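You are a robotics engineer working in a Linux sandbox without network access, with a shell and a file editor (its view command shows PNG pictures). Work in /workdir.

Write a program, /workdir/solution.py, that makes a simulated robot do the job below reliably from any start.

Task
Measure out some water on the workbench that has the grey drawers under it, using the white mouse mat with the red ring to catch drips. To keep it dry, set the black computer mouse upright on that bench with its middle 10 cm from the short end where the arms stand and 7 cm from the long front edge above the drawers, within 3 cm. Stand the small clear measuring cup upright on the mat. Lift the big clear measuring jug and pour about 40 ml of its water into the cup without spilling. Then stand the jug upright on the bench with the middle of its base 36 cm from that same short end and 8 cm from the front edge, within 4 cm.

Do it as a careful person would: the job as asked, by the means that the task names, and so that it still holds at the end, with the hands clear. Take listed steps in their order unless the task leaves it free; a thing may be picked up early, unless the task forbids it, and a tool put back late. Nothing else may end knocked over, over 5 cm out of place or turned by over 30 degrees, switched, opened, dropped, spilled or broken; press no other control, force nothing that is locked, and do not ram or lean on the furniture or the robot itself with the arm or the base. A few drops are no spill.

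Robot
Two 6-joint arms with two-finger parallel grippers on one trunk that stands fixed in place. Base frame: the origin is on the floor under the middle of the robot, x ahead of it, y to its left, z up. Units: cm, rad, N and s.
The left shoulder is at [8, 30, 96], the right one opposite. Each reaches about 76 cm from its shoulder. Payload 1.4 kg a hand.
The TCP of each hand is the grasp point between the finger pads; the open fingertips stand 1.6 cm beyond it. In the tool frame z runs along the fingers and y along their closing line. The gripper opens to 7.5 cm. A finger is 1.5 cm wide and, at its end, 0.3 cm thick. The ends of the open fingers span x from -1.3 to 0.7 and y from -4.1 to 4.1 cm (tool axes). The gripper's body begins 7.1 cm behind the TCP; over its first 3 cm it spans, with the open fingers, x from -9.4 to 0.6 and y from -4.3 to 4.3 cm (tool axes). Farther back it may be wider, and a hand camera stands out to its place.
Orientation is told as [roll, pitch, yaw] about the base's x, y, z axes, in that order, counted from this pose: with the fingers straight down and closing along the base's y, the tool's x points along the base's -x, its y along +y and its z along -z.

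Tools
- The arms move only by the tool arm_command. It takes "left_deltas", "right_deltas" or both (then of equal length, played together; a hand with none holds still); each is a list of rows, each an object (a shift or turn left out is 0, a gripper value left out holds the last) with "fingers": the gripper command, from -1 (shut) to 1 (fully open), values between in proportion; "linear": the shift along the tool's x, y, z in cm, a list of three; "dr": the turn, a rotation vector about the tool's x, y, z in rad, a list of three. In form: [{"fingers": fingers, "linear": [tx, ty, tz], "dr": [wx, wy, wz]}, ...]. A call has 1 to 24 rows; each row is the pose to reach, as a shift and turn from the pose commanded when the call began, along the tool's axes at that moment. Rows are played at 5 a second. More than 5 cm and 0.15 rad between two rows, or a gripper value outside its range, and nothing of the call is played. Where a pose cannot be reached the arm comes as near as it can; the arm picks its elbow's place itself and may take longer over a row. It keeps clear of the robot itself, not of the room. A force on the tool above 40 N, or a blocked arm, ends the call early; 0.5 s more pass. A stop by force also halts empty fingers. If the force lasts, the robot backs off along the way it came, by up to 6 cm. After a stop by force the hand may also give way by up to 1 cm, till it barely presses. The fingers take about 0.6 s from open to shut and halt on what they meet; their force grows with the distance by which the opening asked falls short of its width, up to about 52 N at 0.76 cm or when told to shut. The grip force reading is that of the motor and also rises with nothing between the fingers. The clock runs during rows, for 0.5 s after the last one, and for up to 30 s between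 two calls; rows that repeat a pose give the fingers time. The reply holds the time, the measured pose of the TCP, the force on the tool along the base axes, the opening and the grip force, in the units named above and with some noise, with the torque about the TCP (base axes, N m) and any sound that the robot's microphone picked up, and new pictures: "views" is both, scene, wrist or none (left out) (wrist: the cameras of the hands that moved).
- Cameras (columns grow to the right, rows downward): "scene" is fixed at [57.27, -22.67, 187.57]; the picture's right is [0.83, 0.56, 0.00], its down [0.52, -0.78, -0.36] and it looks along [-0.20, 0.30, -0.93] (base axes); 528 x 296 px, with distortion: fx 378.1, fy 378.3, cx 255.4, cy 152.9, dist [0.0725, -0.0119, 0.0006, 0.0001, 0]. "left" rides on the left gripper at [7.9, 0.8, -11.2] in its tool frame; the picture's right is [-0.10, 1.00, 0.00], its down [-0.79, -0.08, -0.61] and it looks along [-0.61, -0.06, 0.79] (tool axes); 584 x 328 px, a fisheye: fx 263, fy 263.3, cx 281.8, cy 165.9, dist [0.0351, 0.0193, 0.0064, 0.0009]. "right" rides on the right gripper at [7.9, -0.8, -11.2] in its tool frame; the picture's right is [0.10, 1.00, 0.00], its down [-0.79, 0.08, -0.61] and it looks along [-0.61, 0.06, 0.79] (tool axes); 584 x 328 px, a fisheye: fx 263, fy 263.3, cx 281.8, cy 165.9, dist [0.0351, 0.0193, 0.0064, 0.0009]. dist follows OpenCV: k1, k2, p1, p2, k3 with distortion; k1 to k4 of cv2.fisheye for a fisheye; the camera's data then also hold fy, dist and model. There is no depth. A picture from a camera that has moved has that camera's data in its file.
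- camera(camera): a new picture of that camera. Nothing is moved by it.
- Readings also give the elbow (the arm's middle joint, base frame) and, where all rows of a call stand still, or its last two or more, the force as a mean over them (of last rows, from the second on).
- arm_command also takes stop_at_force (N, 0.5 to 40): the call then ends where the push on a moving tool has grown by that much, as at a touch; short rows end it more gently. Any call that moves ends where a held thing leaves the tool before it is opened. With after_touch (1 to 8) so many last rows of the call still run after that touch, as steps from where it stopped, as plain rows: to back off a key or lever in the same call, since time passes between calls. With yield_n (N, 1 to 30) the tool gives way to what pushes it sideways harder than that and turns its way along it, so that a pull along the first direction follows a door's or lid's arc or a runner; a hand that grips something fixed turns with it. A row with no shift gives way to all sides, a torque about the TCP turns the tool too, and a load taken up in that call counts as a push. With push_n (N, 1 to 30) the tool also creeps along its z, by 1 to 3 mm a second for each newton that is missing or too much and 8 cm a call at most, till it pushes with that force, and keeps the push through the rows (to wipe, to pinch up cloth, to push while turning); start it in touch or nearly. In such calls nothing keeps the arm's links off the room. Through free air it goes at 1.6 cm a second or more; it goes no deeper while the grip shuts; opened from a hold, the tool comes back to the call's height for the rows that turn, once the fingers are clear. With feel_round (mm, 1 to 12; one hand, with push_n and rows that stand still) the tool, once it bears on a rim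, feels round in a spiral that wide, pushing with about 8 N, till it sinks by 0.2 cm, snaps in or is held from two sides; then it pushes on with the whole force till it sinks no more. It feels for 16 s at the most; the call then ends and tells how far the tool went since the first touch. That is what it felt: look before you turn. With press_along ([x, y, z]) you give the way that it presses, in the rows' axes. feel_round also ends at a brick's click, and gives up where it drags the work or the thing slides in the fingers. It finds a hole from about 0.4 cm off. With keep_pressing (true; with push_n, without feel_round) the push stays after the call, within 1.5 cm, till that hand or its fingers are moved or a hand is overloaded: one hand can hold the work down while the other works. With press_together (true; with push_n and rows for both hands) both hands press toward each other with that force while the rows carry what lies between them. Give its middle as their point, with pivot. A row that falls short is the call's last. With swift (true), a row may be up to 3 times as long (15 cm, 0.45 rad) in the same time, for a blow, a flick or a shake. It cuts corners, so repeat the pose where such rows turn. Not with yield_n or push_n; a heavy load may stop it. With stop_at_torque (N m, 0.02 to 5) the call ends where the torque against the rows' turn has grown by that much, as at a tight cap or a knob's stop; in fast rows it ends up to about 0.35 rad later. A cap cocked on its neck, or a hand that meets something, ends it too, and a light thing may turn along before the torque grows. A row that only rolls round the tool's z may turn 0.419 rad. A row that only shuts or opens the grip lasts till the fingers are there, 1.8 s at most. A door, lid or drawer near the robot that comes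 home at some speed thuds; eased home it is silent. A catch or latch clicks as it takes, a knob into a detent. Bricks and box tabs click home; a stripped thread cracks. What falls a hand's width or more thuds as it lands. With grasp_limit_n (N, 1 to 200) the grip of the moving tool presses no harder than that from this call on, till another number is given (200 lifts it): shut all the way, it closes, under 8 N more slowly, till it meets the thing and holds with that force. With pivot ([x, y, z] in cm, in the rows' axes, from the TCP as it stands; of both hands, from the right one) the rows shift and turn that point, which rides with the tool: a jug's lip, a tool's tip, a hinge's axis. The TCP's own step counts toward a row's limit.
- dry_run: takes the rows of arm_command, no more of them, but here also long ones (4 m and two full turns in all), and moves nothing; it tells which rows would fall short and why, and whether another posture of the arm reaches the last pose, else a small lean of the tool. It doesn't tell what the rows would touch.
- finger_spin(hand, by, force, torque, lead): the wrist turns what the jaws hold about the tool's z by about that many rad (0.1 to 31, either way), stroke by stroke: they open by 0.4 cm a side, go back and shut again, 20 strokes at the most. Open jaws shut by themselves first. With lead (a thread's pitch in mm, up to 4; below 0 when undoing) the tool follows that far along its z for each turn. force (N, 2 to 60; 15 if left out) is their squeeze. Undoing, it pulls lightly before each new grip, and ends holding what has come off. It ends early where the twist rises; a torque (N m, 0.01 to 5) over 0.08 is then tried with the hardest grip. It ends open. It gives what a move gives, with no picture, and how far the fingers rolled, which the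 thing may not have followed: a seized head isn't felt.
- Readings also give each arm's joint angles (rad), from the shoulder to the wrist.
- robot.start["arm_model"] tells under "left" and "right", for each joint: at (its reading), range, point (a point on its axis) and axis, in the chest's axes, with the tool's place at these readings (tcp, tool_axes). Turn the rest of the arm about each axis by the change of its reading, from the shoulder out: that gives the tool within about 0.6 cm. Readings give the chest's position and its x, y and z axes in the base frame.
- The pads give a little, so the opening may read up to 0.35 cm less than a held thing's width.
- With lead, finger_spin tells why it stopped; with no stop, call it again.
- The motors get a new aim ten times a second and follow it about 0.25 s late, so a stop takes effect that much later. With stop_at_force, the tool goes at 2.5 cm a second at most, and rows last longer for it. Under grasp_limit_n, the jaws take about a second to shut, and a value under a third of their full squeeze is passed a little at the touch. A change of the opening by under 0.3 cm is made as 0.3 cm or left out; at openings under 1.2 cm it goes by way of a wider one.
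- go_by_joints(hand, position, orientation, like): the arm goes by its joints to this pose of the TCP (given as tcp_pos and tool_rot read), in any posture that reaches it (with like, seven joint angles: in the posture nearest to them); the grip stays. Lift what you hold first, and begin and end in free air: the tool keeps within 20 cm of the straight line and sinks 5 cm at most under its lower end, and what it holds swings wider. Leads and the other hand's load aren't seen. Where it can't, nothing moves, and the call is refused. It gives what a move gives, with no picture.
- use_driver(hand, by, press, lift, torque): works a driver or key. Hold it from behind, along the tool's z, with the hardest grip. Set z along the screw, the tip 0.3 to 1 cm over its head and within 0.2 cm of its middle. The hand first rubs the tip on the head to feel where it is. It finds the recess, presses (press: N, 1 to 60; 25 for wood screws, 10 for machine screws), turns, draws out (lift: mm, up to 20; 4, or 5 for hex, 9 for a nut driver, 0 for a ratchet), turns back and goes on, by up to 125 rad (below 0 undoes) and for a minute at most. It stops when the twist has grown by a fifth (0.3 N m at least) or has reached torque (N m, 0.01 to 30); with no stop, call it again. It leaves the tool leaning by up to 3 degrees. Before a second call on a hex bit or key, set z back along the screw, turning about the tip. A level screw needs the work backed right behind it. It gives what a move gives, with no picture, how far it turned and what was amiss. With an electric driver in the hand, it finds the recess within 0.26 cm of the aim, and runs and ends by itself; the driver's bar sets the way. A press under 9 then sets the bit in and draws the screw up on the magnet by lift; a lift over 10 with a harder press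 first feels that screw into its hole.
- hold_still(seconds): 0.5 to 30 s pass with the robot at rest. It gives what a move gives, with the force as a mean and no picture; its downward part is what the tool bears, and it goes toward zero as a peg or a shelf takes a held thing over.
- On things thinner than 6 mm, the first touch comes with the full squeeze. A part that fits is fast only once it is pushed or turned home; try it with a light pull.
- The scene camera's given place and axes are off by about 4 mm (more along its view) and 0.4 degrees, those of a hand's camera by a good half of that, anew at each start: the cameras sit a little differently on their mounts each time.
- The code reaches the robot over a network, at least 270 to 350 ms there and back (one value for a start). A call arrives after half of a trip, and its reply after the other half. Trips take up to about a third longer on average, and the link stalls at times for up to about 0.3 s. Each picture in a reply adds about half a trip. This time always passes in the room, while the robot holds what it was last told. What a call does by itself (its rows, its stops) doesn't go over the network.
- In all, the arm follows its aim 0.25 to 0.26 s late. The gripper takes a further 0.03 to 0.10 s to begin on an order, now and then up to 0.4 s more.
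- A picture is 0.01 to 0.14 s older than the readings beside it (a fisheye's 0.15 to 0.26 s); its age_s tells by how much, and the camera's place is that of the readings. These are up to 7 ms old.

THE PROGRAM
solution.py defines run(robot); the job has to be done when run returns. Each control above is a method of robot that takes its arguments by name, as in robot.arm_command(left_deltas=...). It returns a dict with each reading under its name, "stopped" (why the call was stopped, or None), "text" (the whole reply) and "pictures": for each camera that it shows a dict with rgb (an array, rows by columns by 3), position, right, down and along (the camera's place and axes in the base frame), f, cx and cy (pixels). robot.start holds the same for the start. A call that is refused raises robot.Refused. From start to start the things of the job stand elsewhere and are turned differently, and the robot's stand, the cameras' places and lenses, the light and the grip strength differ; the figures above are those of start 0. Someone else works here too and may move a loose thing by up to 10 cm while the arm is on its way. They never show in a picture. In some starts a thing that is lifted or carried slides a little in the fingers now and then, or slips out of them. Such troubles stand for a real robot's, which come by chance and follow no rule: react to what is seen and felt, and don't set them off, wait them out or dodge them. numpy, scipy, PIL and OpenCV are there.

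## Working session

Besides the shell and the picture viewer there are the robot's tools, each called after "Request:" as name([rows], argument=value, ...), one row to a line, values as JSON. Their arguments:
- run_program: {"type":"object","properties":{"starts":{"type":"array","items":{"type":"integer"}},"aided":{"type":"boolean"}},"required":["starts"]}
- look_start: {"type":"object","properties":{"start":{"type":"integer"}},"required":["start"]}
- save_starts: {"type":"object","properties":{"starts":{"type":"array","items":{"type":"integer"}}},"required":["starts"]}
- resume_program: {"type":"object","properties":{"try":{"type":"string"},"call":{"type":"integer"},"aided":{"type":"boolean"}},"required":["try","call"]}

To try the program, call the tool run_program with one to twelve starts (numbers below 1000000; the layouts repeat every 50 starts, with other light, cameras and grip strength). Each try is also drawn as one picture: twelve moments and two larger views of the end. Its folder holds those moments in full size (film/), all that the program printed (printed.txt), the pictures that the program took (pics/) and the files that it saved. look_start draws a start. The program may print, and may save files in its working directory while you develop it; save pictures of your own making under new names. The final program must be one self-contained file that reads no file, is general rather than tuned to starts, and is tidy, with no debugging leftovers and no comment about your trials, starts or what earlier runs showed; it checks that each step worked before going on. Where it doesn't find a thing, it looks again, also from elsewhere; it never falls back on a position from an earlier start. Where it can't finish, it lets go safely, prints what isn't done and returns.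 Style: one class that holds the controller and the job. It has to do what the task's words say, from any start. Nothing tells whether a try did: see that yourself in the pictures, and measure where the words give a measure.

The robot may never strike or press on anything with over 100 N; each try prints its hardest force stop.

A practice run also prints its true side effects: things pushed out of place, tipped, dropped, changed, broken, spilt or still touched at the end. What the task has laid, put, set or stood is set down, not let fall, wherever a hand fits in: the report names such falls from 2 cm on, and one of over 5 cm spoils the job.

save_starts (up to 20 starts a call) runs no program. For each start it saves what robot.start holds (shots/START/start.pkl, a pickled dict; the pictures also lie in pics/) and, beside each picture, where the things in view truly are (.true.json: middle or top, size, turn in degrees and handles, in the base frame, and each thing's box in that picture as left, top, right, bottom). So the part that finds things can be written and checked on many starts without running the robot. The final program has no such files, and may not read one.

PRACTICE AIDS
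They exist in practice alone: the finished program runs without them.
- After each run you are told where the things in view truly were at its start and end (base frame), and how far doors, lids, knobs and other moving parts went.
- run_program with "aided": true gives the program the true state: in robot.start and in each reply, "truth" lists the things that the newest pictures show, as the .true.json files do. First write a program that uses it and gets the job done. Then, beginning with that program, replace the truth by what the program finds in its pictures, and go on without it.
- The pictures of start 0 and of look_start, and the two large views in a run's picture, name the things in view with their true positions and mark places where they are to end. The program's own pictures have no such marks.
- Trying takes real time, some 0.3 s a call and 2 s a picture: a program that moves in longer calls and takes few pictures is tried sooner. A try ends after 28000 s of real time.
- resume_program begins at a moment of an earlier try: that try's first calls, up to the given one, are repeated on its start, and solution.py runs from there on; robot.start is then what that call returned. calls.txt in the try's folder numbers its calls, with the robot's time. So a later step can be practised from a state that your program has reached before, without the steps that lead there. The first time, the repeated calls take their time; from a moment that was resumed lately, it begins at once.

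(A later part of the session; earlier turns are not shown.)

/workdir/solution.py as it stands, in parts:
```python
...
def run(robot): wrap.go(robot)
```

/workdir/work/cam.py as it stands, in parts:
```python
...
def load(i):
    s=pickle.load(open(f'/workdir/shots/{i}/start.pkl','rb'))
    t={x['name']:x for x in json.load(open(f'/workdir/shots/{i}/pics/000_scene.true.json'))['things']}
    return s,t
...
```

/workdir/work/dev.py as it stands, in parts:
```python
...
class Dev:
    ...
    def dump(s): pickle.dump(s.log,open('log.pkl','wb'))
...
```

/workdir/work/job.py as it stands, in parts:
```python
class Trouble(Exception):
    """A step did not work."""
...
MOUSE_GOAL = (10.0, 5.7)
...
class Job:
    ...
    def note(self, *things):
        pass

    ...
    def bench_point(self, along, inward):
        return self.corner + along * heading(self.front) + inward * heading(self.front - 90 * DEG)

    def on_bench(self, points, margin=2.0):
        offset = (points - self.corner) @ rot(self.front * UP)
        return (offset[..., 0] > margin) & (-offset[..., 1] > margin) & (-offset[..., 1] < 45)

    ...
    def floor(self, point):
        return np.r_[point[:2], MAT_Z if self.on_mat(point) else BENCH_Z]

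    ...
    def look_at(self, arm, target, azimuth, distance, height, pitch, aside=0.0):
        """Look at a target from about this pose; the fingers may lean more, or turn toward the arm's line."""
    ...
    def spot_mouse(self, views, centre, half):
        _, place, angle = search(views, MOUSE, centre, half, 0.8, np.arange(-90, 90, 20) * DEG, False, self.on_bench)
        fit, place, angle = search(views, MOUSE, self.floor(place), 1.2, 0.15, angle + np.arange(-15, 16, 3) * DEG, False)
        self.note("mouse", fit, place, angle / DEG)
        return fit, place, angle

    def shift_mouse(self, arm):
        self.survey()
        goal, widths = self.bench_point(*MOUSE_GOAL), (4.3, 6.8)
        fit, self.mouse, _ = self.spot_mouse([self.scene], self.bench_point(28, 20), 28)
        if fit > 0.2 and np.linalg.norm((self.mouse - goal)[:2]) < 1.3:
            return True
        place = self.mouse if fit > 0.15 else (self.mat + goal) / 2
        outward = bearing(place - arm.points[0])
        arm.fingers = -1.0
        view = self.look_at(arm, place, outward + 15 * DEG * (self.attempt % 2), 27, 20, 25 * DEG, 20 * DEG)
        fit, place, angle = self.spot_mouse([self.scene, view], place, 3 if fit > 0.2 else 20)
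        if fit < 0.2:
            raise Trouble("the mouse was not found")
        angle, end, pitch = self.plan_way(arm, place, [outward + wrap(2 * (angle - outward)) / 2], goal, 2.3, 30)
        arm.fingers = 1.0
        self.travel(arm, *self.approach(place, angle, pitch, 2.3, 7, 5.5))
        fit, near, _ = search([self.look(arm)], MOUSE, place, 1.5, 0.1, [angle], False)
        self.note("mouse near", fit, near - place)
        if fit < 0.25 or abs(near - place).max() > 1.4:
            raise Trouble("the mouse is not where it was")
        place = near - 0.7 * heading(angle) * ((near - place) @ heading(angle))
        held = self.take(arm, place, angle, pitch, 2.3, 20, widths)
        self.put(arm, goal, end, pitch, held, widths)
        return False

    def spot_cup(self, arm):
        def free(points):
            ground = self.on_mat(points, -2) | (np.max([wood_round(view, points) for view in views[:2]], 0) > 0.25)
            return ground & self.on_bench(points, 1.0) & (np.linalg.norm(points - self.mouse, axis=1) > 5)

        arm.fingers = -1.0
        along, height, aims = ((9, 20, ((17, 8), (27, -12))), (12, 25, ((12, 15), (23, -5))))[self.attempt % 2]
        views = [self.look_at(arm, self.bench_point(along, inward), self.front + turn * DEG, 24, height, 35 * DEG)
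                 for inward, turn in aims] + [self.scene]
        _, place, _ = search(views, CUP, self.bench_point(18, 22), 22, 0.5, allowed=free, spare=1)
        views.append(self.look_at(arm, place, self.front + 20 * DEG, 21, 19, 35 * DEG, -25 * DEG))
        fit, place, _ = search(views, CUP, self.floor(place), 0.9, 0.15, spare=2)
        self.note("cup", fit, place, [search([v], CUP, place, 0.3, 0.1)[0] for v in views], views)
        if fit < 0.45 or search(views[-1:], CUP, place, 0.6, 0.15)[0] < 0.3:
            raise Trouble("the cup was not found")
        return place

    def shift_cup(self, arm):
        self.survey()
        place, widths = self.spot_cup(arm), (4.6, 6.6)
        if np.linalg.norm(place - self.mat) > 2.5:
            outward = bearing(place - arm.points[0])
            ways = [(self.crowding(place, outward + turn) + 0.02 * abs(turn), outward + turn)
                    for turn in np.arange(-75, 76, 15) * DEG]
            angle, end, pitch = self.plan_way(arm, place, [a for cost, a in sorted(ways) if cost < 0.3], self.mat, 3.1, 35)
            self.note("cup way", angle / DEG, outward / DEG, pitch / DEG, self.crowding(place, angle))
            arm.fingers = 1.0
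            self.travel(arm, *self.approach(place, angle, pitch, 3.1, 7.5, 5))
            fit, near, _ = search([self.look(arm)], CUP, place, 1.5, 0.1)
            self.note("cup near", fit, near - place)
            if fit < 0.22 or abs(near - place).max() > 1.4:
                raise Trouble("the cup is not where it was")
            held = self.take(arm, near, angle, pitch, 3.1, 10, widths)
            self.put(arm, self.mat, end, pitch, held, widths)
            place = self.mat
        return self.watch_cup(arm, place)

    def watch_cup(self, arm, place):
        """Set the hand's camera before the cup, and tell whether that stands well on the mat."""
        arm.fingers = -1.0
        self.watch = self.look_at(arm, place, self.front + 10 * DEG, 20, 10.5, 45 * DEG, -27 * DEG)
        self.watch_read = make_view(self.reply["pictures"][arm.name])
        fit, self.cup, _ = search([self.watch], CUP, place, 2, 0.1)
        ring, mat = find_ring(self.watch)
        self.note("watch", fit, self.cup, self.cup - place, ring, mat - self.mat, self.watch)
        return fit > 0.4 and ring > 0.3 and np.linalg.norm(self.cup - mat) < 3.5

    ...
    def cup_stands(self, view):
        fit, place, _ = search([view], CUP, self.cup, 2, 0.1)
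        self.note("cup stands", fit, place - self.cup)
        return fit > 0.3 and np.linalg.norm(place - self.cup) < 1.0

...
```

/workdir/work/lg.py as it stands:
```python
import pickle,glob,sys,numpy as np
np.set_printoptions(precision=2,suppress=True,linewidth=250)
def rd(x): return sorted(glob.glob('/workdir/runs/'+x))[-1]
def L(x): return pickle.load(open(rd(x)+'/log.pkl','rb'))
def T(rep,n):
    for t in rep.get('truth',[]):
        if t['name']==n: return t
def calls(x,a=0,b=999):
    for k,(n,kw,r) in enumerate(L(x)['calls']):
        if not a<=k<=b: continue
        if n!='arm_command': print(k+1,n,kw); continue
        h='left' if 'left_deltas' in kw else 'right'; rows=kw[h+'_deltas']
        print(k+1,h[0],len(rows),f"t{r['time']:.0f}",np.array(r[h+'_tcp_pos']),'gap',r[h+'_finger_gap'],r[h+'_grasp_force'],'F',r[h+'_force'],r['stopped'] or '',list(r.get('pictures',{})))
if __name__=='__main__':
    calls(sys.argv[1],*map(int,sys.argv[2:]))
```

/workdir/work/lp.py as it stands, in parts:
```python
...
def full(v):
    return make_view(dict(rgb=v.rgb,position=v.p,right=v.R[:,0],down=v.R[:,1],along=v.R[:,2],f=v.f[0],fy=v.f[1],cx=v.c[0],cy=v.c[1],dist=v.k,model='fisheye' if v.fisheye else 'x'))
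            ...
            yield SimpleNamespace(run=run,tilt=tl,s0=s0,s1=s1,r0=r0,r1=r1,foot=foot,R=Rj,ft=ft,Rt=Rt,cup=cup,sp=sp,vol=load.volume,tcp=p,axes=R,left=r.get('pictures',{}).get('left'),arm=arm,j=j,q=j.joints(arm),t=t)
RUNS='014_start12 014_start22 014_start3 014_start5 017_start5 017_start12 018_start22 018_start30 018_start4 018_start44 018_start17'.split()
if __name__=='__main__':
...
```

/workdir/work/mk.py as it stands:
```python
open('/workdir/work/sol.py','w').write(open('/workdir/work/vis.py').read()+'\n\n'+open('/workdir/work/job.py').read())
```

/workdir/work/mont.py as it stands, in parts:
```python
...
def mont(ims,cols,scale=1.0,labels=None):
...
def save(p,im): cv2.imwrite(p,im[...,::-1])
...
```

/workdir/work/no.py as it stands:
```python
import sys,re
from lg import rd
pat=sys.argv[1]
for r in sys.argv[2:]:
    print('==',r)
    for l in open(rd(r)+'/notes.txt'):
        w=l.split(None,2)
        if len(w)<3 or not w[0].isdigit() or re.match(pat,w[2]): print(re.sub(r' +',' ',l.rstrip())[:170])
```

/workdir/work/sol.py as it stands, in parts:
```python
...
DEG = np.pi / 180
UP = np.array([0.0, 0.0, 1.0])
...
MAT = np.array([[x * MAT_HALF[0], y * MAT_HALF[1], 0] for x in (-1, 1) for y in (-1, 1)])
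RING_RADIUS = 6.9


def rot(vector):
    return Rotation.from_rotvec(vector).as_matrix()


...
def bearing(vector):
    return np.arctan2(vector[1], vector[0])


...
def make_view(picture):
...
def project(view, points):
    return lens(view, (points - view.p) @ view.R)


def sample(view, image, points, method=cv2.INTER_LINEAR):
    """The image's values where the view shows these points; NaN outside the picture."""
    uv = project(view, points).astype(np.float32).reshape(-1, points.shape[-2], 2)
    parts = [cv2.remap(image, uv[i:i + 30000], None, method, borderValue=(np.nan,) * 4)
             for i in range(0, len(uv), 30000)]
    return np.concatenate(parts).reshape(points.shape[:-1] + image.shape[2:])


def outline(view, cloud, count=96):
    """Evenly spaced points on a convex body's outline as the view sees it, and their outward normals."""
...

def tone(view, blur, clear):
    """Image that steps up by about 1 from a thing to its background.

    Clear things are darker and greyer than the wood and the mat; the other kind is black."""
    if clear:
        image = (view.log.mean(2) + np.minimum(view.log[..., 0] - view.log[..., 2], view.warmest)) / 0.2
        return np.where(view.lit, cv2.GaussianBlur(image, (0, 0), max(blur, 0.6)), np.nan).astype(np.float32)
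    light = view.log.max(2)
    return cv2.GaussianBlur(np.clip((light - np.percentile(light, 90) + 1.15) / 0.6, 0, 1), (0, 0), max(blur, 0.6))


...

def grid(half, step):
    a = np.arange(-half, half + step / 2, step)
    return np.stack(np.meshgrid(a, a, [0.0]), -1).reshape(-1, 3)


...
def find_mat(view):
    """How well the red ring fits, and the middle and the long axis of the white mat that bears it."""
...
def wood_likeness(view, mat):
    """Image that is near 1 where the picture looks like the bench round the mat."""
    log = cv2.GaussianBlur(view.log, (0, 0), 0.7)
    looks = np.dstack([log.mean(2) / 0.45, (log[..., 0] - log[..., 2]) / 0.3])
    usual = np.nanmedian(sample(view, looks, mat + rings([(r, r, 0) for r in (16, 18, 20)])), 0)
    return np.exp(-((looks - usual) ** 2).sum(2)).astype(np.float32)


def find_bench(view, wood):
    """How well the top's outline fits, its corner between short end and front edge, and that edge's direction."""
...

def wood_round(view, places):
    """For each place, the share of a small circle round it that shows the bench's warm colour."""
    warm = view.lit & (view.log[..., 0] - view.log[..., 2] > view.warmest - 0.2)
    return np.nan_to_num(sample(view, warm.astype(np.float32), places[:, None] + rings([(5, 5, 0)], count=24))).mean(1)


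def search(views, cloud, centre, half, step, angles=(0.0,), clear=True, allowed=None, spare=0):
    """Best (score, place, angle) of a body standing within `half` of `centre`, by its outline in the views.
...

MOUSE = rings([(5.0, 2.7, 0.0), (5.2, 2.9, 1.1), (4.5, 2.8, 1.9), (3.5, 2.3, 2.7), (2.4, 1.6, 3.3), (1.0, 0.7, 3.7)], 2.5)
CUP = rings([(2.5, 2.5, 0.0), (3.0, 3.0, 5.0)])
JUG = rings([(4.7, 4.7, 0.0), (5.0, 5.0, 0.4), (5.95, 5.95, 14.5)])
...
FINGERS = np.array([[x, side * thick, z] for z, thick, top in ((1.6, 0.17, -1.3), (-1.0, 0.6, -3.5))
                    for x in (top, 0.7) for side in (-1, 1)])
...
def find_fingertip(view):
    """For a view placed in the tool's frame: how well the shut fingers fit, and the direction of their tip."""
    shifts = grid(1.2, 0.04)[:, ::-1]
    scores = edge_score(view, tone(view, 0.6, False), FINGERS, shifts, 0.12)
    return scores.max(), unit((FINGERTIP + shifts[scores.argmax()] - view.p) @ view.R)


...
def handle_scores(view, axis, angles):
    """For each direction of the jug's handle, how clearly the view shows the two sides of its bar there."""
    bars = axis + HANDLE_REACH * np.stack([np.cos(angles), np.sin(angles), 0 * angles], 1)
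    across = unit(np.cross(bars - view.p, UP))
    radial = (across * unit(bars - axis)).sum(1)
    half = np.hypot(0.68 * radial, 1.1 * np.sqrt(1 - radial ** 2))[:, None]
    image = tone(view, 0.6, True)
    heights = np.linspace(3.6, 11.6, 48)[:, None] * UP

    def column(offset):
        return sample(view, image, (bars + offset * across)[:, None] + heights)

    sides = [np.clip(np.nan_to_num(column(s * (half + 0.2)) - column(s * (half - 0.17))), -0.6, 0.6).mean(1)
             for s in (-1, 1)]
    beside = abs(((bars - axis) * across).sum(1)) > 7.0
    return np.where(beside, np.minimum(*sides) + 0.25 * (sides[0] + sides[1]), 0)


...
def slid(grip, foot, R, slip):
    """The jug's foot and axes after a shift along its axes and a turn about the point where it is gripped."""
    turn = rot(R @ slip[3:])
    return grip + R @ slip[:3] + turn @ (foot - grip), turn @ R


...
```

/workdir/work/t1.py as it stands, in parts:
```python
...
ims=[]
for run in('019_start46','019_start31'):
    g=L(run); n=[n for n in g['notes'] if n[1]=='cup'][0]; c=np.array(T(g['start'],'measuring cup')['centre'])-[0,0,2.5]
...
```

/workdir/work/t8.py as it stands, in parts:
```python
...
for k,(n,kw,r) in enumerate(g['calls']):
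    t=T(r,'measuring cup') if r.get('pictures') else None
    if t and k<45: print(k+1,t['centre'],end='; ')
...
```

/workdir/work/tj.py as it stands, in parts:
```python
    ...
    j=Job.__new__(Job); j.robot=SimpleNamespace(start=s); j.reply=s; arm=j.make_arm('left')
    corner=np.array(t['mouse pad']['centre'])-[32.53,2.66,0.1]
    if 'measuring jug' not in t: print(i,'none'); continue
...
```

View /workdir/work/a.png

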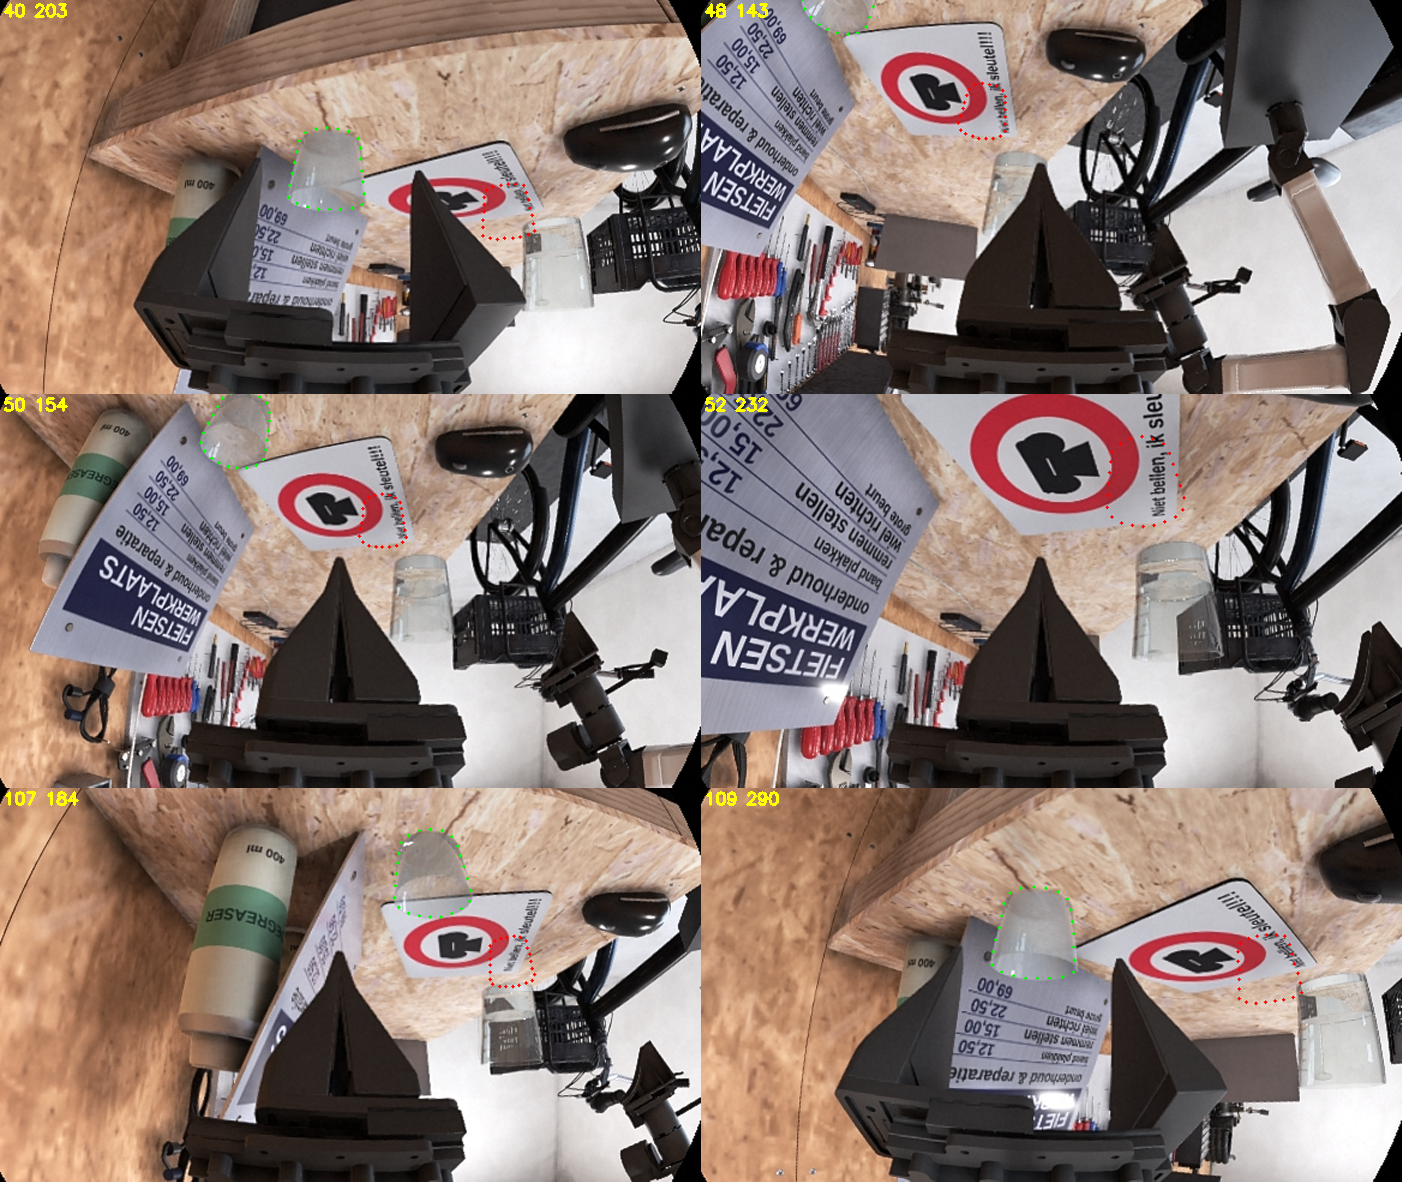

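```bash
cd /workdir/work; cat > cupdata.py <<'E'
from lg import *; from sol import *; from lp import full
import os
def collect(run):
    g=L(run); N=g['notes']; out=[]
    j=Job.__new__(Job); sc=make_view(g['start']['pictures']['scene'])
    fit,j.mat,j.mat_angle=find_mat(sc); wood=wood_likeness(sc,j.mat); fit,j.corner,j.front=find_bench(sc,wood)
    off=j.mat-np.array(T(g['start'],'mouse pad')['centre']); off[2]=0
    cur=T(g['start'],'measuring cup')['centre']; at={}
    for k,(n,kw,r) in enumerate(g['calls']):
        t=T(r,'measuring cup') if r.get('pictures') else None
        if t: cur=t['centre']
        at[k+1]=np.array(cur)-[0,0,2.5]+off
    for n in N:
        if n[1]=='look' and n[2]=='right' and n[3] and n[3]>25:
            nxt=[m[1] for m in N if m[0]==n[0] and m[1] not in('look','tip','errors')]
            out.append(SimpleNamespace(run=run,k=n[0],v=n[-1],true=at[n[0]],kind=nxt[0] if nxt else 'over',mat=j.mat,mat_angle=j.mat_angle,corner=j.corner,front=j.front))
    return out
RUNS=['018_start17','018_start22','018_start30','018_start4','018_start44','018_start46','019_start31','019_start46']+[os.path.basename(x) for x in sorted(glob.glob('/workdir/runs/020_*'))]
def data():
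    if not os.path.exists('cups.pkl'): pickle.dump(sum((collect(r) for r in RUNS),[]),open('cups.pkl','wb'))
    D=pickle.load(open('cups.pkl','rb'))
    for d in D: d.v=full(d.v)
    return D
if __name__=='__main__':
    import matplotlib; matplotlib.use('Agg'); import matplotlib.pyplot as plt
    D=data(); print(len(D))
    sel=[d for d in D if d.kind in('cup near','watch','cup')][::3][:16]
    fig,ax=plt.subplots(4,4,figsize=(14,12))
    for d,a in zip(sel,ax.ravel()):
        v=d.v; im=cv2.GaussianBlur(v.rgb.astype(np.float32),(0,0),1.0)
        p,n=outline(v,CUP+d.true)
        o,i=(sample(v,im,(p+s*0.35*n)[None])[0].reshape(32,3,3).mean(1) for s in(1,-1))
        for c,col in enumerate('rgb'): a.plot(o[:,c],i[:,c],'.',color=col)
        a.plot([0,255],[0,255],'k',lw=.5); a.set_xlim(0,255); a.set_ylim(0,255); a.set_title(f'{d.run[4:]} {d.kind} p90 {np.percentile(v.rgb,90,axis=(0,1))}',fontsize=9)
    plt.tight_layout(); plt.savefig('a.png',dpi=85)
E
rm -f a.png; python cupdata.py
```

```text
Traceback (most recent call last):
  File "/workdir/work/cupdata.py", line 25, in <module>
    import matplotlib; matplotlib.use('Agg'); import matplotlib.pyplot as plt
    ^^^^^^^^^^^^^^^^^
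ModuleNotFoundError: No module named 'matplotlib'
```

View /workdir/work/a.png

```text
The path /workdir/work/a.png does not exist. Please provide a valid path.
```

```bash
cd /workdir/work; python - <<'E'
s=open('cupdata.py').read()
s=s[:s.index("if __name__")]+'''if __name__=='__main__':
    from mont import *
    D=data(); print(len(D))
    sel=[d for d in D if d.kind in('cup near','watch','cup')][::2][:20]; ims=[];lab=[]
    for d in sel:
        v=d.v; im=cv2.GaussianBlur(v.rgb.astype(np.float32),(0,0),1.0)
        p,n=outline(v,CUP+d.true)
        o,i=(sample(v,im,(p+s*0.4*n)[None])[0].reshape(32,3,3).mean(1) for s in(1,-1))
        a=np.full((256,256,3),60,np.uint8); cv2.line(a,(0,255),(255,0),(128,128,128))
        for c,col in enumerate([(255,80,80),(80,255,80),(90,130,255)]):
            for x,y in zip(o[:,c],i[:,c]):
                if np.isfinite(x+y): cv2.circle(a,(int(x),255-int(y)),2,col,-1)
        a[-1]=0;a[:,-1]=0
        ims.append(a); lab.append(f'{d.run[9:]} {d.kind} {np.percentile(v.rgb[...,1],90):.0f}')
    save('a.png',mont(ims,5,1,lab))
'''
open('cupdata.py','w').write(s)
E
rm -f a.png; python cupdata.py
```

```text
104
```

View /workdir/work/a.png

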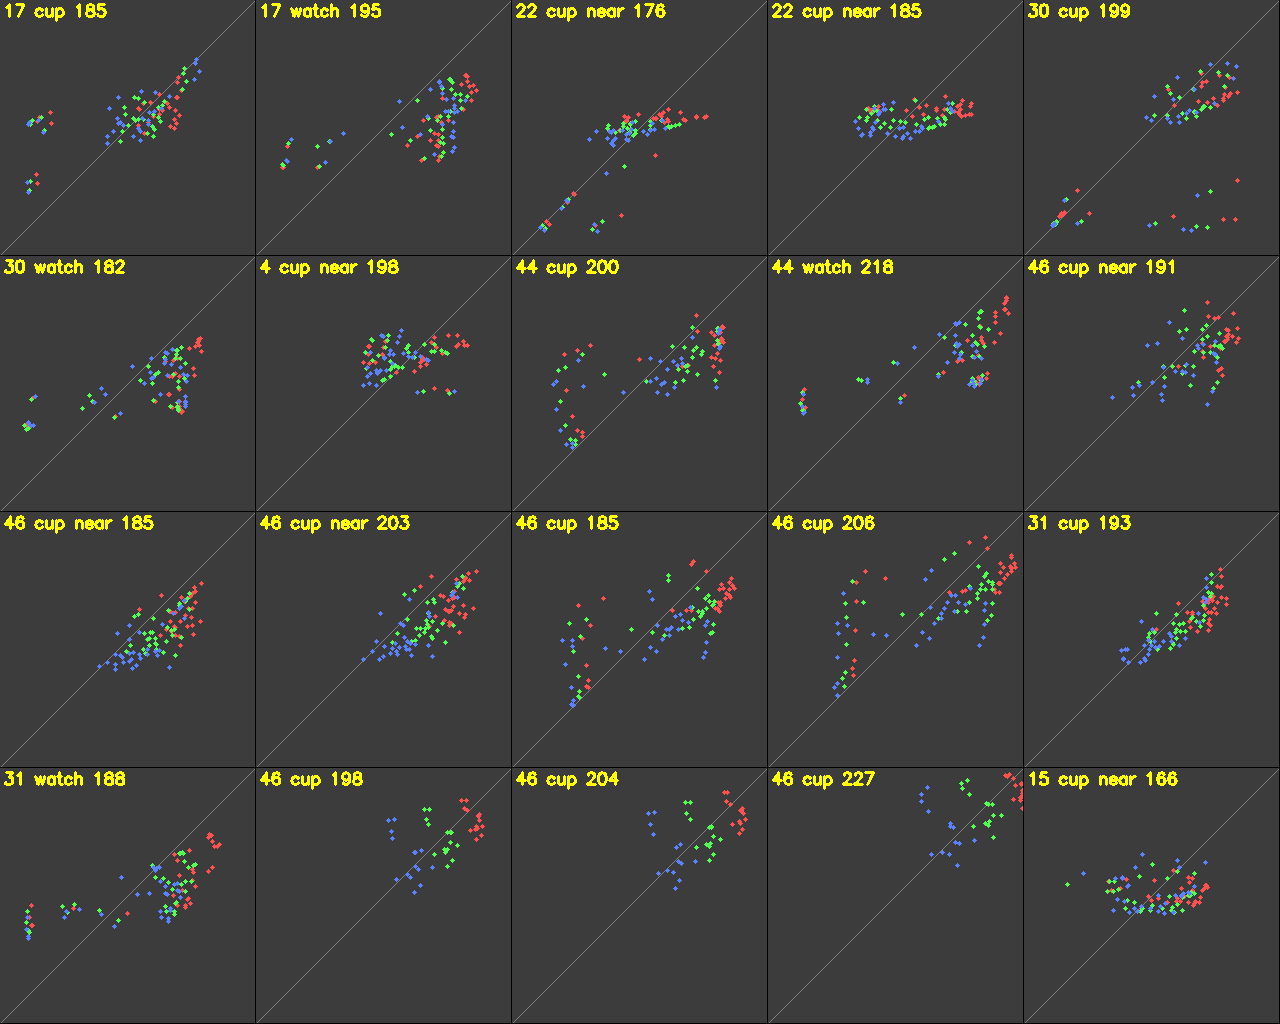

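```bash
cd /workdir/work; cat > cf.py <<'E'
from cupdata import *; import sol
P=dict(a=0.42,g=0.72,sl=0.09,sc=0.045,k=2.0,dark=0.3)
MIX=np.array([[1,1,1],[1,0,-1],[-.5,1,-.5]]).T/[3,1,1]
def film_image(view,blur):
    im=cv2.GaussianBlur(view.rgb.astype(np.float32),(0,0),max(blur,0.6))
    return (im@MIX/np.percentile(view.rgb[...,1],90)).astype(np.float32)
def film_score(view,image,cloud,shifts,reach,solid=False):
    points,normals=outline(view,cloud); moved=points+shifts[:,None]
    out,ins=(sample(view,image,moved+s*reach*normals).reshape(len(shifts),32,-1,3).mean(2) for s in(1,-1))
    W=np.array([P['sl'],P['sc'],P['sc']])
    e0=(((ins-out)/W)**2).sum(2); e1=(((ins-P['a']*out-(1-P['a'])*np.array([P['g'],P.get('w',0.04),0]))/W)**2).sum(2)
    return np.nan_to_num((e0-e1)/(e0+e1+P['k'])*(ins[...,0]>P['dark'])).mean(1)
old=(sol.tone,sol.edge_score)
def use(new):
    sol.tone,sol.edge_score=((lambda v,b,c:film_image(v,b)),film_score) if new else old
def visible(d):
    u=project(d.v,outline(d.v,CUP+d.true)[0]); ins=((u>0)&(u<[583,327])).all(1)
    if ins.mean()<0.9: return False
    u=project(d.v,d.true+[0,0,2.5]).astype(int); return d.v.lit[u[1]-6:u[1]+6,u[0]-12:u[0]+12].mean()>0.9 or d.kind=='watch'
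def evaluate(D,show=False):
    R=[]
    for d in D:
        j=Job.__new__(Job); j.corner,j.front,j.mat,j.mat_angle=d.corner,d.front,d.mat,d.mat_angle
        f,p,_=search([d.v],CUP,d.true,1.2,0.15)
        _,q,_=search([d.v],CUP,j.bench_point(18,22),22,0.6,allowed=lambda x:j.on_bench(x,1)&(np.linalg.norm(x-d.true,axis=1)>4))
        g,q,_=search([d.v],CUP,j.floor(q),0.6,0.15)
        R.append((f,g,*(p-d.true)[:2]))
        if show and (f<0.15 or f-g<0.1): print(d.run[:3]+d.run[9:],d.k,d.kind,'%.2f %.2f'%(f,g),(p-d.true)[:2],q[:2])
    R=np.array(R); print('real',np.percentile(R[:,0],[0,10,50]),'phantom',np.percentile(R[:,1],[50,90,100]),'wins %.2f'%(R[:,0]>R[:,1]+0.05).mean(),'err',np.percentile(np.hypot(R[:,2],R[:,3]),[50,90,100]))
if __name__=='__main__':
    D=[d for d in data() if visible(d)]; print(len(D))
    use(False); evaluate(D); use(True); evaluate(D,True)
E
time python cf.py
```

```text
82
real [0.12 0.37 0.55] phantom [0.42 0.54 0.63] wins 0.76 err [0.21 0.34 0.54]
01846 34 cup 0.15 0.21 [-0.15 -0.15] [49.03 -7.7 ]
01846 54 over 0.27 0.19 [0. 0.] [ 59.98 -18.35]
01846 56 cup 0.17 0.25 [0. 0.] [47.68 -6.2 ]
01846 68 cup 0.18 0.24 [0. 0.] [47.68 -6.2 ]
01846 90 over 0.26 0.24 [0.15 0.  ] [41.98 -3.95]
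01846 102 over 0.25 0.24 [0. 0.] [41.98 -3.95]
01846 104 cup 0.13 0.22 [0. 0.] [46.93 -6.2 ]
01846 115 over 0.26 0.23 [0. 0.] [41.83 -3.95]
01846 117 cup 0.14 0.13 [0.   0.15] [67.78 -2.3 ]
01931 37 cup 0.34 0.25 [-0.3  -0.15] [53.51 -1.25]
02017 38 cup 0.29 0.25 [-0.45  0.  ] [52.34 -1.43]
0208 37 cup 0.16 0.10 [ 0.   -0.15] [64.6  -2.87]
real [0.13 0.25 0.4 ] phantom [0.15 0.24 0.28] wins 0.89 err [0.15 0.34 0.45]
real	0m10.271s
user	0m10.236s
sys	0m0.236s
```

```bash
cd /workdir/work; cat > cf2.py <<'E'
from cf import *
D=[d for d in data() if visible(d)]; D=[d for i,d in enumerate(D) if not d.run.endswith('018_start46') or i%3==0]; use(True)
def ev():
    R=[]
    for d in D:
        j=Job.__new__(Job); j.corner,j.front,j.mat,j.mat_angle=d.corner,d.front,d.mat,d.mat_angle
        f,p,_=search([d.v],CUP,d.true,0.6,0.15)
        _,q,_=search([d.v],CUP,j.bench_point(18,22),22,0.7,allowed=lambda x:j.on_bench(x,1)&(np.linalg.norm(x-d.true,axis=1)>4))
        R.append((f,search([d.v],CUP,j.floor(q),0.6,0.15)[0]))
    R=np.array(R); s=(np.percentile(R[:,0],15)-np.percentile(R[:,1],85))/(np.median(R[:,0])-np.median(R[:,1]))
    return s+np.mean(np.clip((R[:,0]-R[:,1])/(np.median(R[:,0])-np.median(R[:,1])),-1,0.6)),np.percentile(R[:,0],[0,15,50]),np.percentile(R[:,1],[50,85,100])
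P['w']=0.04
best=ev(); print(best)
for rep in range(2):
  for k,vals in dict(a=(0.3,0.42,0.55,0.65),g=(0.62,0.68,0.74,0.8),sl=(0.06,0.09,0.14,0.22),sc=(0.03,0.045,0.07),k=(0.5,1,2,4),w=(0,0.04,0.08),dark=(0.2,0.3,0.4)).items():
    for x in vals:
        o=P[k]
        if x==o: continue
        P[k]=x; r=ev()
        if r[0]>best[0]: best=r
        else: P[k]=o
  print(P,best)
E
time python cf2.py
```

```text
(np.float64(0.8516221491326452), array([0.14, 0.29, 0.42]), array([0.12, 0.2 , 0.27]))
{'a': 0.55, 'g': 0.62, 'sl': 0.09, 'sc': 0.045, 'k': 2.0, 'dark': 0.4, 'w': 0.04} (np.float64(1.133583810692713), array([0.18, 0.32, 0.41]), array([0.1 , 0.15, 0.21]))
{'a': 0.55, 'g': 0.62, 'sl': 0.09, 'sc': 0.045, 'k': 2.0, 'dark': 0.4, 'w': 0.04} (np.float64(1.133583810692713), array([0.18, 0.32, 0.41]), array([0.1 , 0.15, 0.21]))
real	2m23.876s
user	2m23.829s
sys	0m0.228s
```

```bash
cd /workdir/work; cp sol.py sol020.py; python - <<'E'
s=open('vis.py').read()
old=s[s.index("def tone(view, blur, clear):"):s.index("def grid(half, step):")]
new='''def tone(view, blur, kind):
    """The image in which a black thing, a body of water or a clear wall shows best."""
    def soft(image):
        return cv2.GaussianBlur(image.astype(np.float32), (0, 0), max(blur, 0.6))

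    if kind == "wall":
        return soft(view.rgb @ LIGHT_AND_HUE / np.percentile(view.rgb[..., 1], 90))
    if kind == "water":
        image = (view.log.mean(2) + np.minimum(view.log[..., 0] - view.log[..., 2], view.warmest)) / 0.2
        return np.where(view.lit, soft(image), np.float32("nan"))
    light = view.log.max(2)
    return soft(np.clip((light - np.percentile(light, 90) + 1.15) / 0.6, 0, 1))


def edge_score(view, image, cloud, shifts, reach, kind=None):
    """For each shift of the body, how well the image changes across its outline as that kind of thing makes it.

    A clear wall draws what lies behind it toward grey; the other kinds are darker than their background."""
    points, normals = outline(view, cloud)
    moved = points + shifts[:, None]
    outer, inner = (sample(view, image, moved + side * reach * normals) for side in (1, -1))
    if kind == "wall":
        outer, inner = (x.reshape(len(shifts), 32, -1, 3).mean(2) for x in (outer, inner))
        bare, veiled = (((inner - x) ** 2).sum(2) for x in (outer, 0.55 * outer + 0.45 * WALL_GREY))
        return np.nan_to_num((bare - veiled) / (bare + veiled + 0.016) * (inner[..., 0] > 0.4)).mean(1)
    step = np.clip(np.nan_to_num(outer - inner), -2, 2).reshape(len(shifts), 16, -1).mean(2)
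    score = np.clip(step, -1, 1).mean(1)
    if kind == "black":
        score -= np.nan_to_num(sample(view, image, moved - 0.35 * (points - points.mean(0)))).mean(1)
    return score


'''
s=s.replace(old,new)
s=s.replace("RING_RADIUS = 6.9\n","RING_RADIUS = 6.9\nLIGHT_AND_HUE = np.array([[1 / 3, 2, -1], [1 / 3, 0, 2], [1 / 3, -2, -1]])\nWALL_GREY = np.array([0.62, 0.08, 0.0])\n")
old=s[s.index("def wood_round(view, places):"):s.index("MOUSE = rings")]
new='''def search(views, cloud, kind, centre, half, step, angles=(0.0,), allowed=None, spare=0):
    """Best (score, place, angle) of a body standing within `half` of `centre`, by its outline in the views.

    The `spare` views that show it worst are left out."""
    reach = max(0.25, 0.9 * step)
    images = [tone(v, 0.5 * reach * v.f[0] / np.linalg.norm(v.p - centre), kind) for v in views]
    places = centre + grid(half, step)
    if allowed is not None:
        places = places[allowed(places)]
    tiles = np.round((places - centre) / 9) @ [1000, 1, 0]
    best = (-1.0, centre, angles[0])
    for tile in np.unique(tiles):
        batch = places[tiles == tile]
        middle = batch.mean(0)
        for angle in angles:
            body = cloud @ rot(angle * UP).T + middle
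            scores = [edge_score(v, im, body, batch - middle, reach, kind) for v, im in zip(views, images)]
            scores = np.sort(scores, 0)[spare:].mean(0)
            if scores.max() > best[0]:
                best = (scores.max(), batch[scores.argmax()], angle)
    return best


'''
s=s.replace(old,new)
s=s.replace('tone(view, 0.6, False), FINGERS','tone(view, 0.6, "black"), FINGERS').replace('image = tone(view, 0.6, True)','image = tone(view, 0.6, "water")')
open('vis.py','w').write(s)
import re
s=open('job.py').read()
s=s.replace("search(views, MOUSE, centre, half, 0.8, np.arange(-90, 90, 20) * DEG, False, self.on_bench)",'search(views, MOUSE, "black", centre, half, 0.8, np.arange(-90, 90, 20) * DEG, self.on_bench)')
s=s.replace("search(views, MOUSE, self.floor(place), 1.2, 0.15, angle + np.arange(-15, 16, 3) * DEG, False)",'search(views, MOUSE, "black", self.floor(place), 1.2, 0.15, angle + np.arange(-15, 16, 3) * DEG)')
s=s.replace("MOUSE, place, 1.5, 0.1, [angle], False)",'MOUSE, "black", place, 1.5, 0.1, [angle])')
old=s[s.index("    def spot_cup(self, arm):"):s.index("    def shift_cup(self, arm):")]
new='''    def spot_cup(self, arm):
        def free(points):
            return self.on_bench(points, 1.0) & (np.linalg.norm(points - self.mouse, axis=1) > 5)

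        arm.fingers = -1.0
        aims = (((17, 8), (27, -12)), ((12, -8), (23, 12)))[self.attempt % 2]
        views = [self.look_at(arm, self.bench_point(9, inward), self.front + turn * DEG, 24, 20, 35 * DEG)
                 for inward, turn in aims] + [self.scene]
        _, place, _ = search(views, CUP, self.bench_point(18, 22), 22, 0.5, allowed=free, spare=1)
        fit, place, _ = search(views, CUP, self.floor(place), 0.9, 0.15, spare=1)
        self.note("cup", fit, place, [search([v], CUP, place, 0.3, 0.1)[0] for v in views], views)
        if fit < 0.2:
            raise Trouble("the cup was not found")
        return place

'''
s=s.replace(old,new)
s=s.replace(', CUP, ',', CUP, "wall", ').replace(', JUG, ',', JUG, "water", ')
s=re.sub(r'(water_disc\((?:[^()]*)\)), ',r'\1, "water", ',s)
s=s.replace('if fit < 0.22 or abs(near - place).max() > 1.4:','if fit < 0.12 or abs(near - place).max() > 1.4:').replace('return fit > 0.4 and ring > 0.3','return fit > 0.15 and ring > 0.3').replace('return fit > 0.3 and np.linalg.norm(place - self.cup) < 1.0','return fit > 0.1 and np.linalg.norm(place - self.cup) < 1.0')
open('job.py','w').write(s)
E
python mk.py; grep -n "search(" job.py | cut -c1-150; cat > t8.py <<'E'
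from lg import *; from sol import *; from lp import full
for run in sys.argv[1:]:
  g=L(run); j=Job.__new__(Job); print(run)
  sc=make_view(g['start']['pictures']['scene']);fit,j.mat,j.mat_angle=find_mat(sc); wood=wood_likeness(sc,j.mat); fit,j.corner,j.front=find_bench(sc,wood);j.mouse=j.bench_point(*MOUSE_GOAL)
  free=lambda x: j.on_bench(x,1.0)&(np.linalg.norm(x-j.mouse,axis=1)>5)
  for n in g['notes']:
    if n[1]=='cup':
        vs=[full(v) for v in n[-1]][:3]
        f0,p,_=search(vs,CUP,'wall',j.bench_point(18,22),22,0.5,allowed=free,spare=1); f1,p,_=search(vs,CUP,'wall',j.floor(p),0.9,0.15,spare=1)
        g0,q,_=search(vs,CUP,'wall',j.bench_point(18,22),22,0.5,allowed=lambda x: free(x)&(np.linalg.norm(x-p,axis=1)>4),spare=1); g1,q,_=search(vs,CUP,'wall',j.floor(q),0.9,0.15,spare=1)
        print(' %.2f %.2f'%(f0,f1),p[:2],np.array([search([v],CUP,'wall',p,0.3,0.1)[0] for v in vs]),'| second %.2f %.2f'%(g0,g1),q[:2])
    if n[1]=='watch': cup=n[3]; f,p,_=search([full(n[-1])],CUP,'wall',cup,2,0.1); print('  watch %.2f'%f,p-cup,end=' ')
    if n[1]=='track': f,p,_=search([full(n[-2][0])],CUP,'wall',cup,2,0.1); print('%.2f/%.1f'%(f,np.linalg.norm(p-cup)),end=' ')
  print()
E
python t8.py 019_start46 020_start27 020_start46 020_start17 020_start8 020_start39 020_start15
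```

```text
412:        _, place, angle = search(views, MOUSE, "black", centre, half, 0.8, np.arange(-90, 90, 20) * DEG, self.on_bench)
413:        fit, place, angle = search(views, MOUSE, "black", self.floor(place), 1.2, 0.15, angle + np.arange(-15, 16, 3) * DEG)
433:        fit, near, _ = search([self.look(arm)], MOUSE, "black", place, 1.5, 0.1, [angle])
450:        _, place, _ = search(views, CUP, "wall", self.bench_point(18, 22), 22, 0.5, allowed=free, spare=1)
451:        fit, place, _ = search(views, CUP, "wall", self.floor(place), 0.9, 0.15, spare=1)
452:        self.note("cup", fit, place, [search([v], CUP, "wall", place, 0.3, 0.1)[0] for v in views], views)
468:            fit, near, _ = search([self.look(arm)], CUP, "wall", place, 1.5, 0.1)
482:        fit, self.cup, _ = search([self.watch], CUP, "wall", place, 2, 0.1)
495:        fit, place, _ = search([view], CUP, "wall", self.cup, 2, 0.1)
509:        fit, axis, _ = search([self.scene, view], water_disc(5), "water", self.bench_point(44, 14), 26, 0.6, allowed=free)
515:        _, axis, _ = search(views, JUG, "water", axis, 4, 0.5)
518:            level = levels[np.argmax([search(views, water_disc(z), "water", axis, 0, 0.1)[0] for z in levels])]
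519:            fit, axis, _ = search(views, water_disc(level), "water", axis, 0.6, 0.1)
554:                fit, near, _ = search([self.look_scene()], water_disc(self.level), "water", axis, 3, 0.15)
700:        fit, place, _ = search([self.scene], water_disc(self.level - 0.4), "water", self.bench_point(*JUG_GOAL), 2.5, 0.15)
019_start46
 0.42 0.40 [ 44.13 -17.8 ] [ 0.4   0.4  -0.07] | second 0.26 0.11 [52.93 -1.2 ]
 0.28 0.09 [50.88 -3.6 ] [ 0.11  0.11 -0.52] | second 0.26 0.12 [53.63  0.95]
 0.39 0.36 [ 44.18 -17.8 ] [ 0.39  0.39 -0.06] | second 0.26 0.10 [53.98  0.  ]
 0.25 0.09 [50.73 -3.45] [ 0.09  0.14 -0.54] | second 0.25 0.14 [54.08  0.1 ]
 0.44 0.40 [ 44.18 -17.8 ] [ 0.42  0.4  -0.05] | second 0.26 0.11 [53.98  0.  ]
 0.26 0.09 [50.73 -3.45] [ 0.1   0.17 -0.54] | second 0.25 0.14 [53.63  0.8 ]

020_start27
 0.50 0.47 [ 46.89 -16.72] [0.47 0.48 0.29] | second 0.29 0.21 [53.74 -0.57]
 0.36 0.28 [ 49.89 -16.02] [0.12 0.33 0.23] | second 0.33 0.22 [53.74 -0.57]
 0.41 0.40 [ 49.89 -16.07] [0.41 0.39 0.22] | second 0.28 0.21 [53.74 -0.57]
 0.36 0.28 [ 49.89 -16.02] [0.12 0.33 0.23] | second 0.33 0.23 [53.59 -0.42]
 0.42 0.40 [ 49.89 -16.02] [0.41 0.39 0.23] | second 0.28 0.21 [53.59 -0.42]
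 0.37 0.27 [ 50.04 -16.02] [0.11 0.33 0.23] | second 0.33 0.23 [53.59 -0.42]

020_start46
 0.40 0.39 [ 44.18 -17.8 ] [ 0.37  0.4  -0.06] | second 0.27 0.11 [52.93 -1.2 ]
  watch 0.38 [-0.1 -0.1  0. ] 0.43/0.1 0.46/0.1 0.46/0.2 0.46/0.2 0.41/0.2 
020_start17
 0.49 0.35 [ 37.59 -11.03] [0.31 0.34 0.39] | second 0.29 0.20 [52.79 -1.73]
  watch 0.48 [-0.1 -0.2  0. ] 0.46/0.1 0.49/0.1 0.49/0.1 0.50/0.1 0.47/0.4 
020_start8
 0.34 0.23 [ 41.8  -13.47] [0.23 0.24 0.2 ] | second 0.24 0.17 [52.55 -0.47]
  watch 0.34 [-0.2 -0.2  0. ] 0.35/0.4 0.35/0.4 0.35/0.4 0.32/0.4 0.33/0.4 
020_start39
 0.43 0.42 [ 36.71 -14.98] [0.42 0.43 0.34] | second 0.24 0.19 [53.16 -7.98]
  watch 0.51 [ 0.  -0.2  0. ] 0.55/0.4 0.54/0.4 0.54/0.4 0.52/0.1 0.51/0.2 
020_start15
 0.42 0.46 [ 41.85 -16.43] [0.46 0.46 0.35] | second 0.24 0.15 [52.4  -1.13]
  watch 0.47 [-0.1 -0.2  0. ] 0.47/0.2 0.47/0.1 0.48/0.2 0.47/0.1 0.47/0.1 0.47/0.1 0.48/0.1 0.47/0.1 0.47/0.2 0.47/0.2 0.48/0.2 0.38/0.2 0.45/0.4 
```

```bash
cd /workdir/work; python no.py 'mouse|put|taken' 020_start15; cat > th.py <<'E'
import sys
from lg import *; import sol,wrap
from sol import *
def inhand(run):
    g=L(run); N=g['notes']
    cup=[n for n in N if n[1]=='watch'][-1]
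    off=np.array(T(g['calls'][cup[0]-1][2],'measuring cup')['centre'])-cup[3]; off[2]=0
    print(run,'off',off); M=np.array([-1.5,0,7.25])
    for n in N:
        if n[1]=='track':
            t=T(g['calls'][n[0]-1][2],'measuring jug'); d=n[6]; p,f,R=d.gripped; f2,R2=slid(p,f,R,d.slip); c=np.array(t['centre'])-off
            print(n[0],'tilt %.0f %.0f true %d'%(np.arccos(R[2,2])/DEG,np.arccos(R2[2,2])/DEG,t['tilt']),'true-nominal',(c-f-R@M)@R,'true-fit',(c-f2-R2@M)@R,'yaw %.0f %.0f true %d'%(bearing(-R[:,0])/DEG,bearing(-R2[:,0])/DEG,t['yaw']))
if __name__=='__main__':
    for r in sys.argv[1:]: inhand(r)
E
python th.py 020_start15 020_start8
```

```text
== 020_start15
5 t7 mouse 0.36 [48.92 5.38 92.3 ] -24.00
7 t11 mouse 0.36 [48.47 5.73 92.3 ] -21.00
9 t15 mouse near 0.47 [0. 0. 0.]
15 t26 taken 5.48 [ 0.07 -0.07 2.35]
22 t37 put 5.31 [ 0.57 -0.45 2.85] 2.35
28 t47 mouse 0.50 [33.27 1.73 92. ] -27.00
44 t75 taken 5.87 [-0.01 -0.03 2.97]
54 t90 put 5.74 [0.11 0.06 3.24] 2.97
272 t420 mouse 0.45 [33.42 1.73 92. ] -27.00
274 t424 mouse 0.56 [33.12 1.93 92. ] -27.00
276 t428 mouse near 0.54 [-0.1 0.2 0. ]
283 t440 taken 5.48 [ 0.16 -0.09 2.38]
291 t449 put 5.48 [ 0.11 -0.12 2.38] 2.38
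297 t459 mouse 0.51 [32.47 2.18 92. ] -27.00
020_start15 off [ 0.4  -0.75  0.  ]
89 tilt 0 4 true 5 true-nominal [ 0.1  -0.18 -1.5 ] true-fit [ 0.62  0.21 -0.02] yaw -135 -135 true -137
94 tilt 33 35 true 35 true-nominal [ 0.01 -0.08 -1.46] true-fit [0.08 0.22 0.02] yaw -168 -172 true -171
98 tilt 45 45 true 46 true-nominal [ 0.06 -0.05 -1.39] true-fit [0.28 0.34 0.37] yaw -166 -164 true -169
102 tilt 6 2 true 2 true-nominal [ 0.07 -0.05 -1.4 ] true-fit [ 0.57  0.02 -0.03] yaw -136 -136 true -138
145 tilt 0 2 true 3 true-nominal [ 0.17 -0.05 -0.2 ] true-fit [0.5  0.02 0.04] yaw -135 -134 true -135
150 tilt 32 34 true 35 true-nominal [-0.06 -0.16 -1.54] true-fit [0.27 0.29 0.31] yaw -170 -170 true -171
153 tilt 45 46 true 47 true-nominal [-0.02 -0.07 -1.44] true-fit [0.24 0.28 0.44] yaw -170 -171 true -171
157 tilt 6 3 true 3 true-nominal [ 0.04 -0.17 -1.43] true-fit [ 0.6   0.01 -0.03] yaw -135 -134 true -136
197 tilt 0 3 true 3 true-nominal [ 0.12 -0.13 -0.14] true-fit [0.51 0.1  0.12] yaw -135 -135 true -136
202 tilt 32 34 true 34 true-nominal [-0.07 -0.18 -0.13] true-fit [0.24 0.21 0.24] yaw -169 -170 true -170
205 tilt 44 45 true 47 true-nominal [-0.   -0.2  -0.02] true-fit [0.21 0.17 0.31] yaw -169 -170 true -170
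208 tilt 51 51 true 53 true-nominal [ 0.01 -0.22 -0.11] true-fit [0.28 0.29 0.64] yaw -168 -168 true -169
253 tilt 1 3 true 3 true-nominal [ 0.13 -0.13 -0.13] true-fit [ 0.56 -0.02  0.17] yaw -135 -135 true -136
020_start8 off [-0.05 -0.85  0.  ]
86 tilt 0 2 true 3 true-nominal [ 0.19  0.59 -0.75] true-fit [ 0.56 -0.16 -0.01] yaw -134 -133 true -132
91 tilt 31 32 true 33 true-nominal [ 0.1   0.79 -0.72] true-fit [0.19 0.2  0.38] yaw -171 -168 true -168
94 tilt 44 45 true 45 true-nominal [ 0.25  0.81 -0.49] true-fit [0.15 0.15 0.3 ] yaw -173 -171 true -169
97 tilt 48 49 true 50 true-nominal [ 0.25  0.81 -0.5 ] true-fit [0.16 0.14 0.37] yaw -172 -174 true -167
144 tilt 2 2 true 2 true-nominal [ 0.05  0.65 -0.57] true-fit [ 0.6  -0.08  0.08] yaw -134 -133 true -132
```

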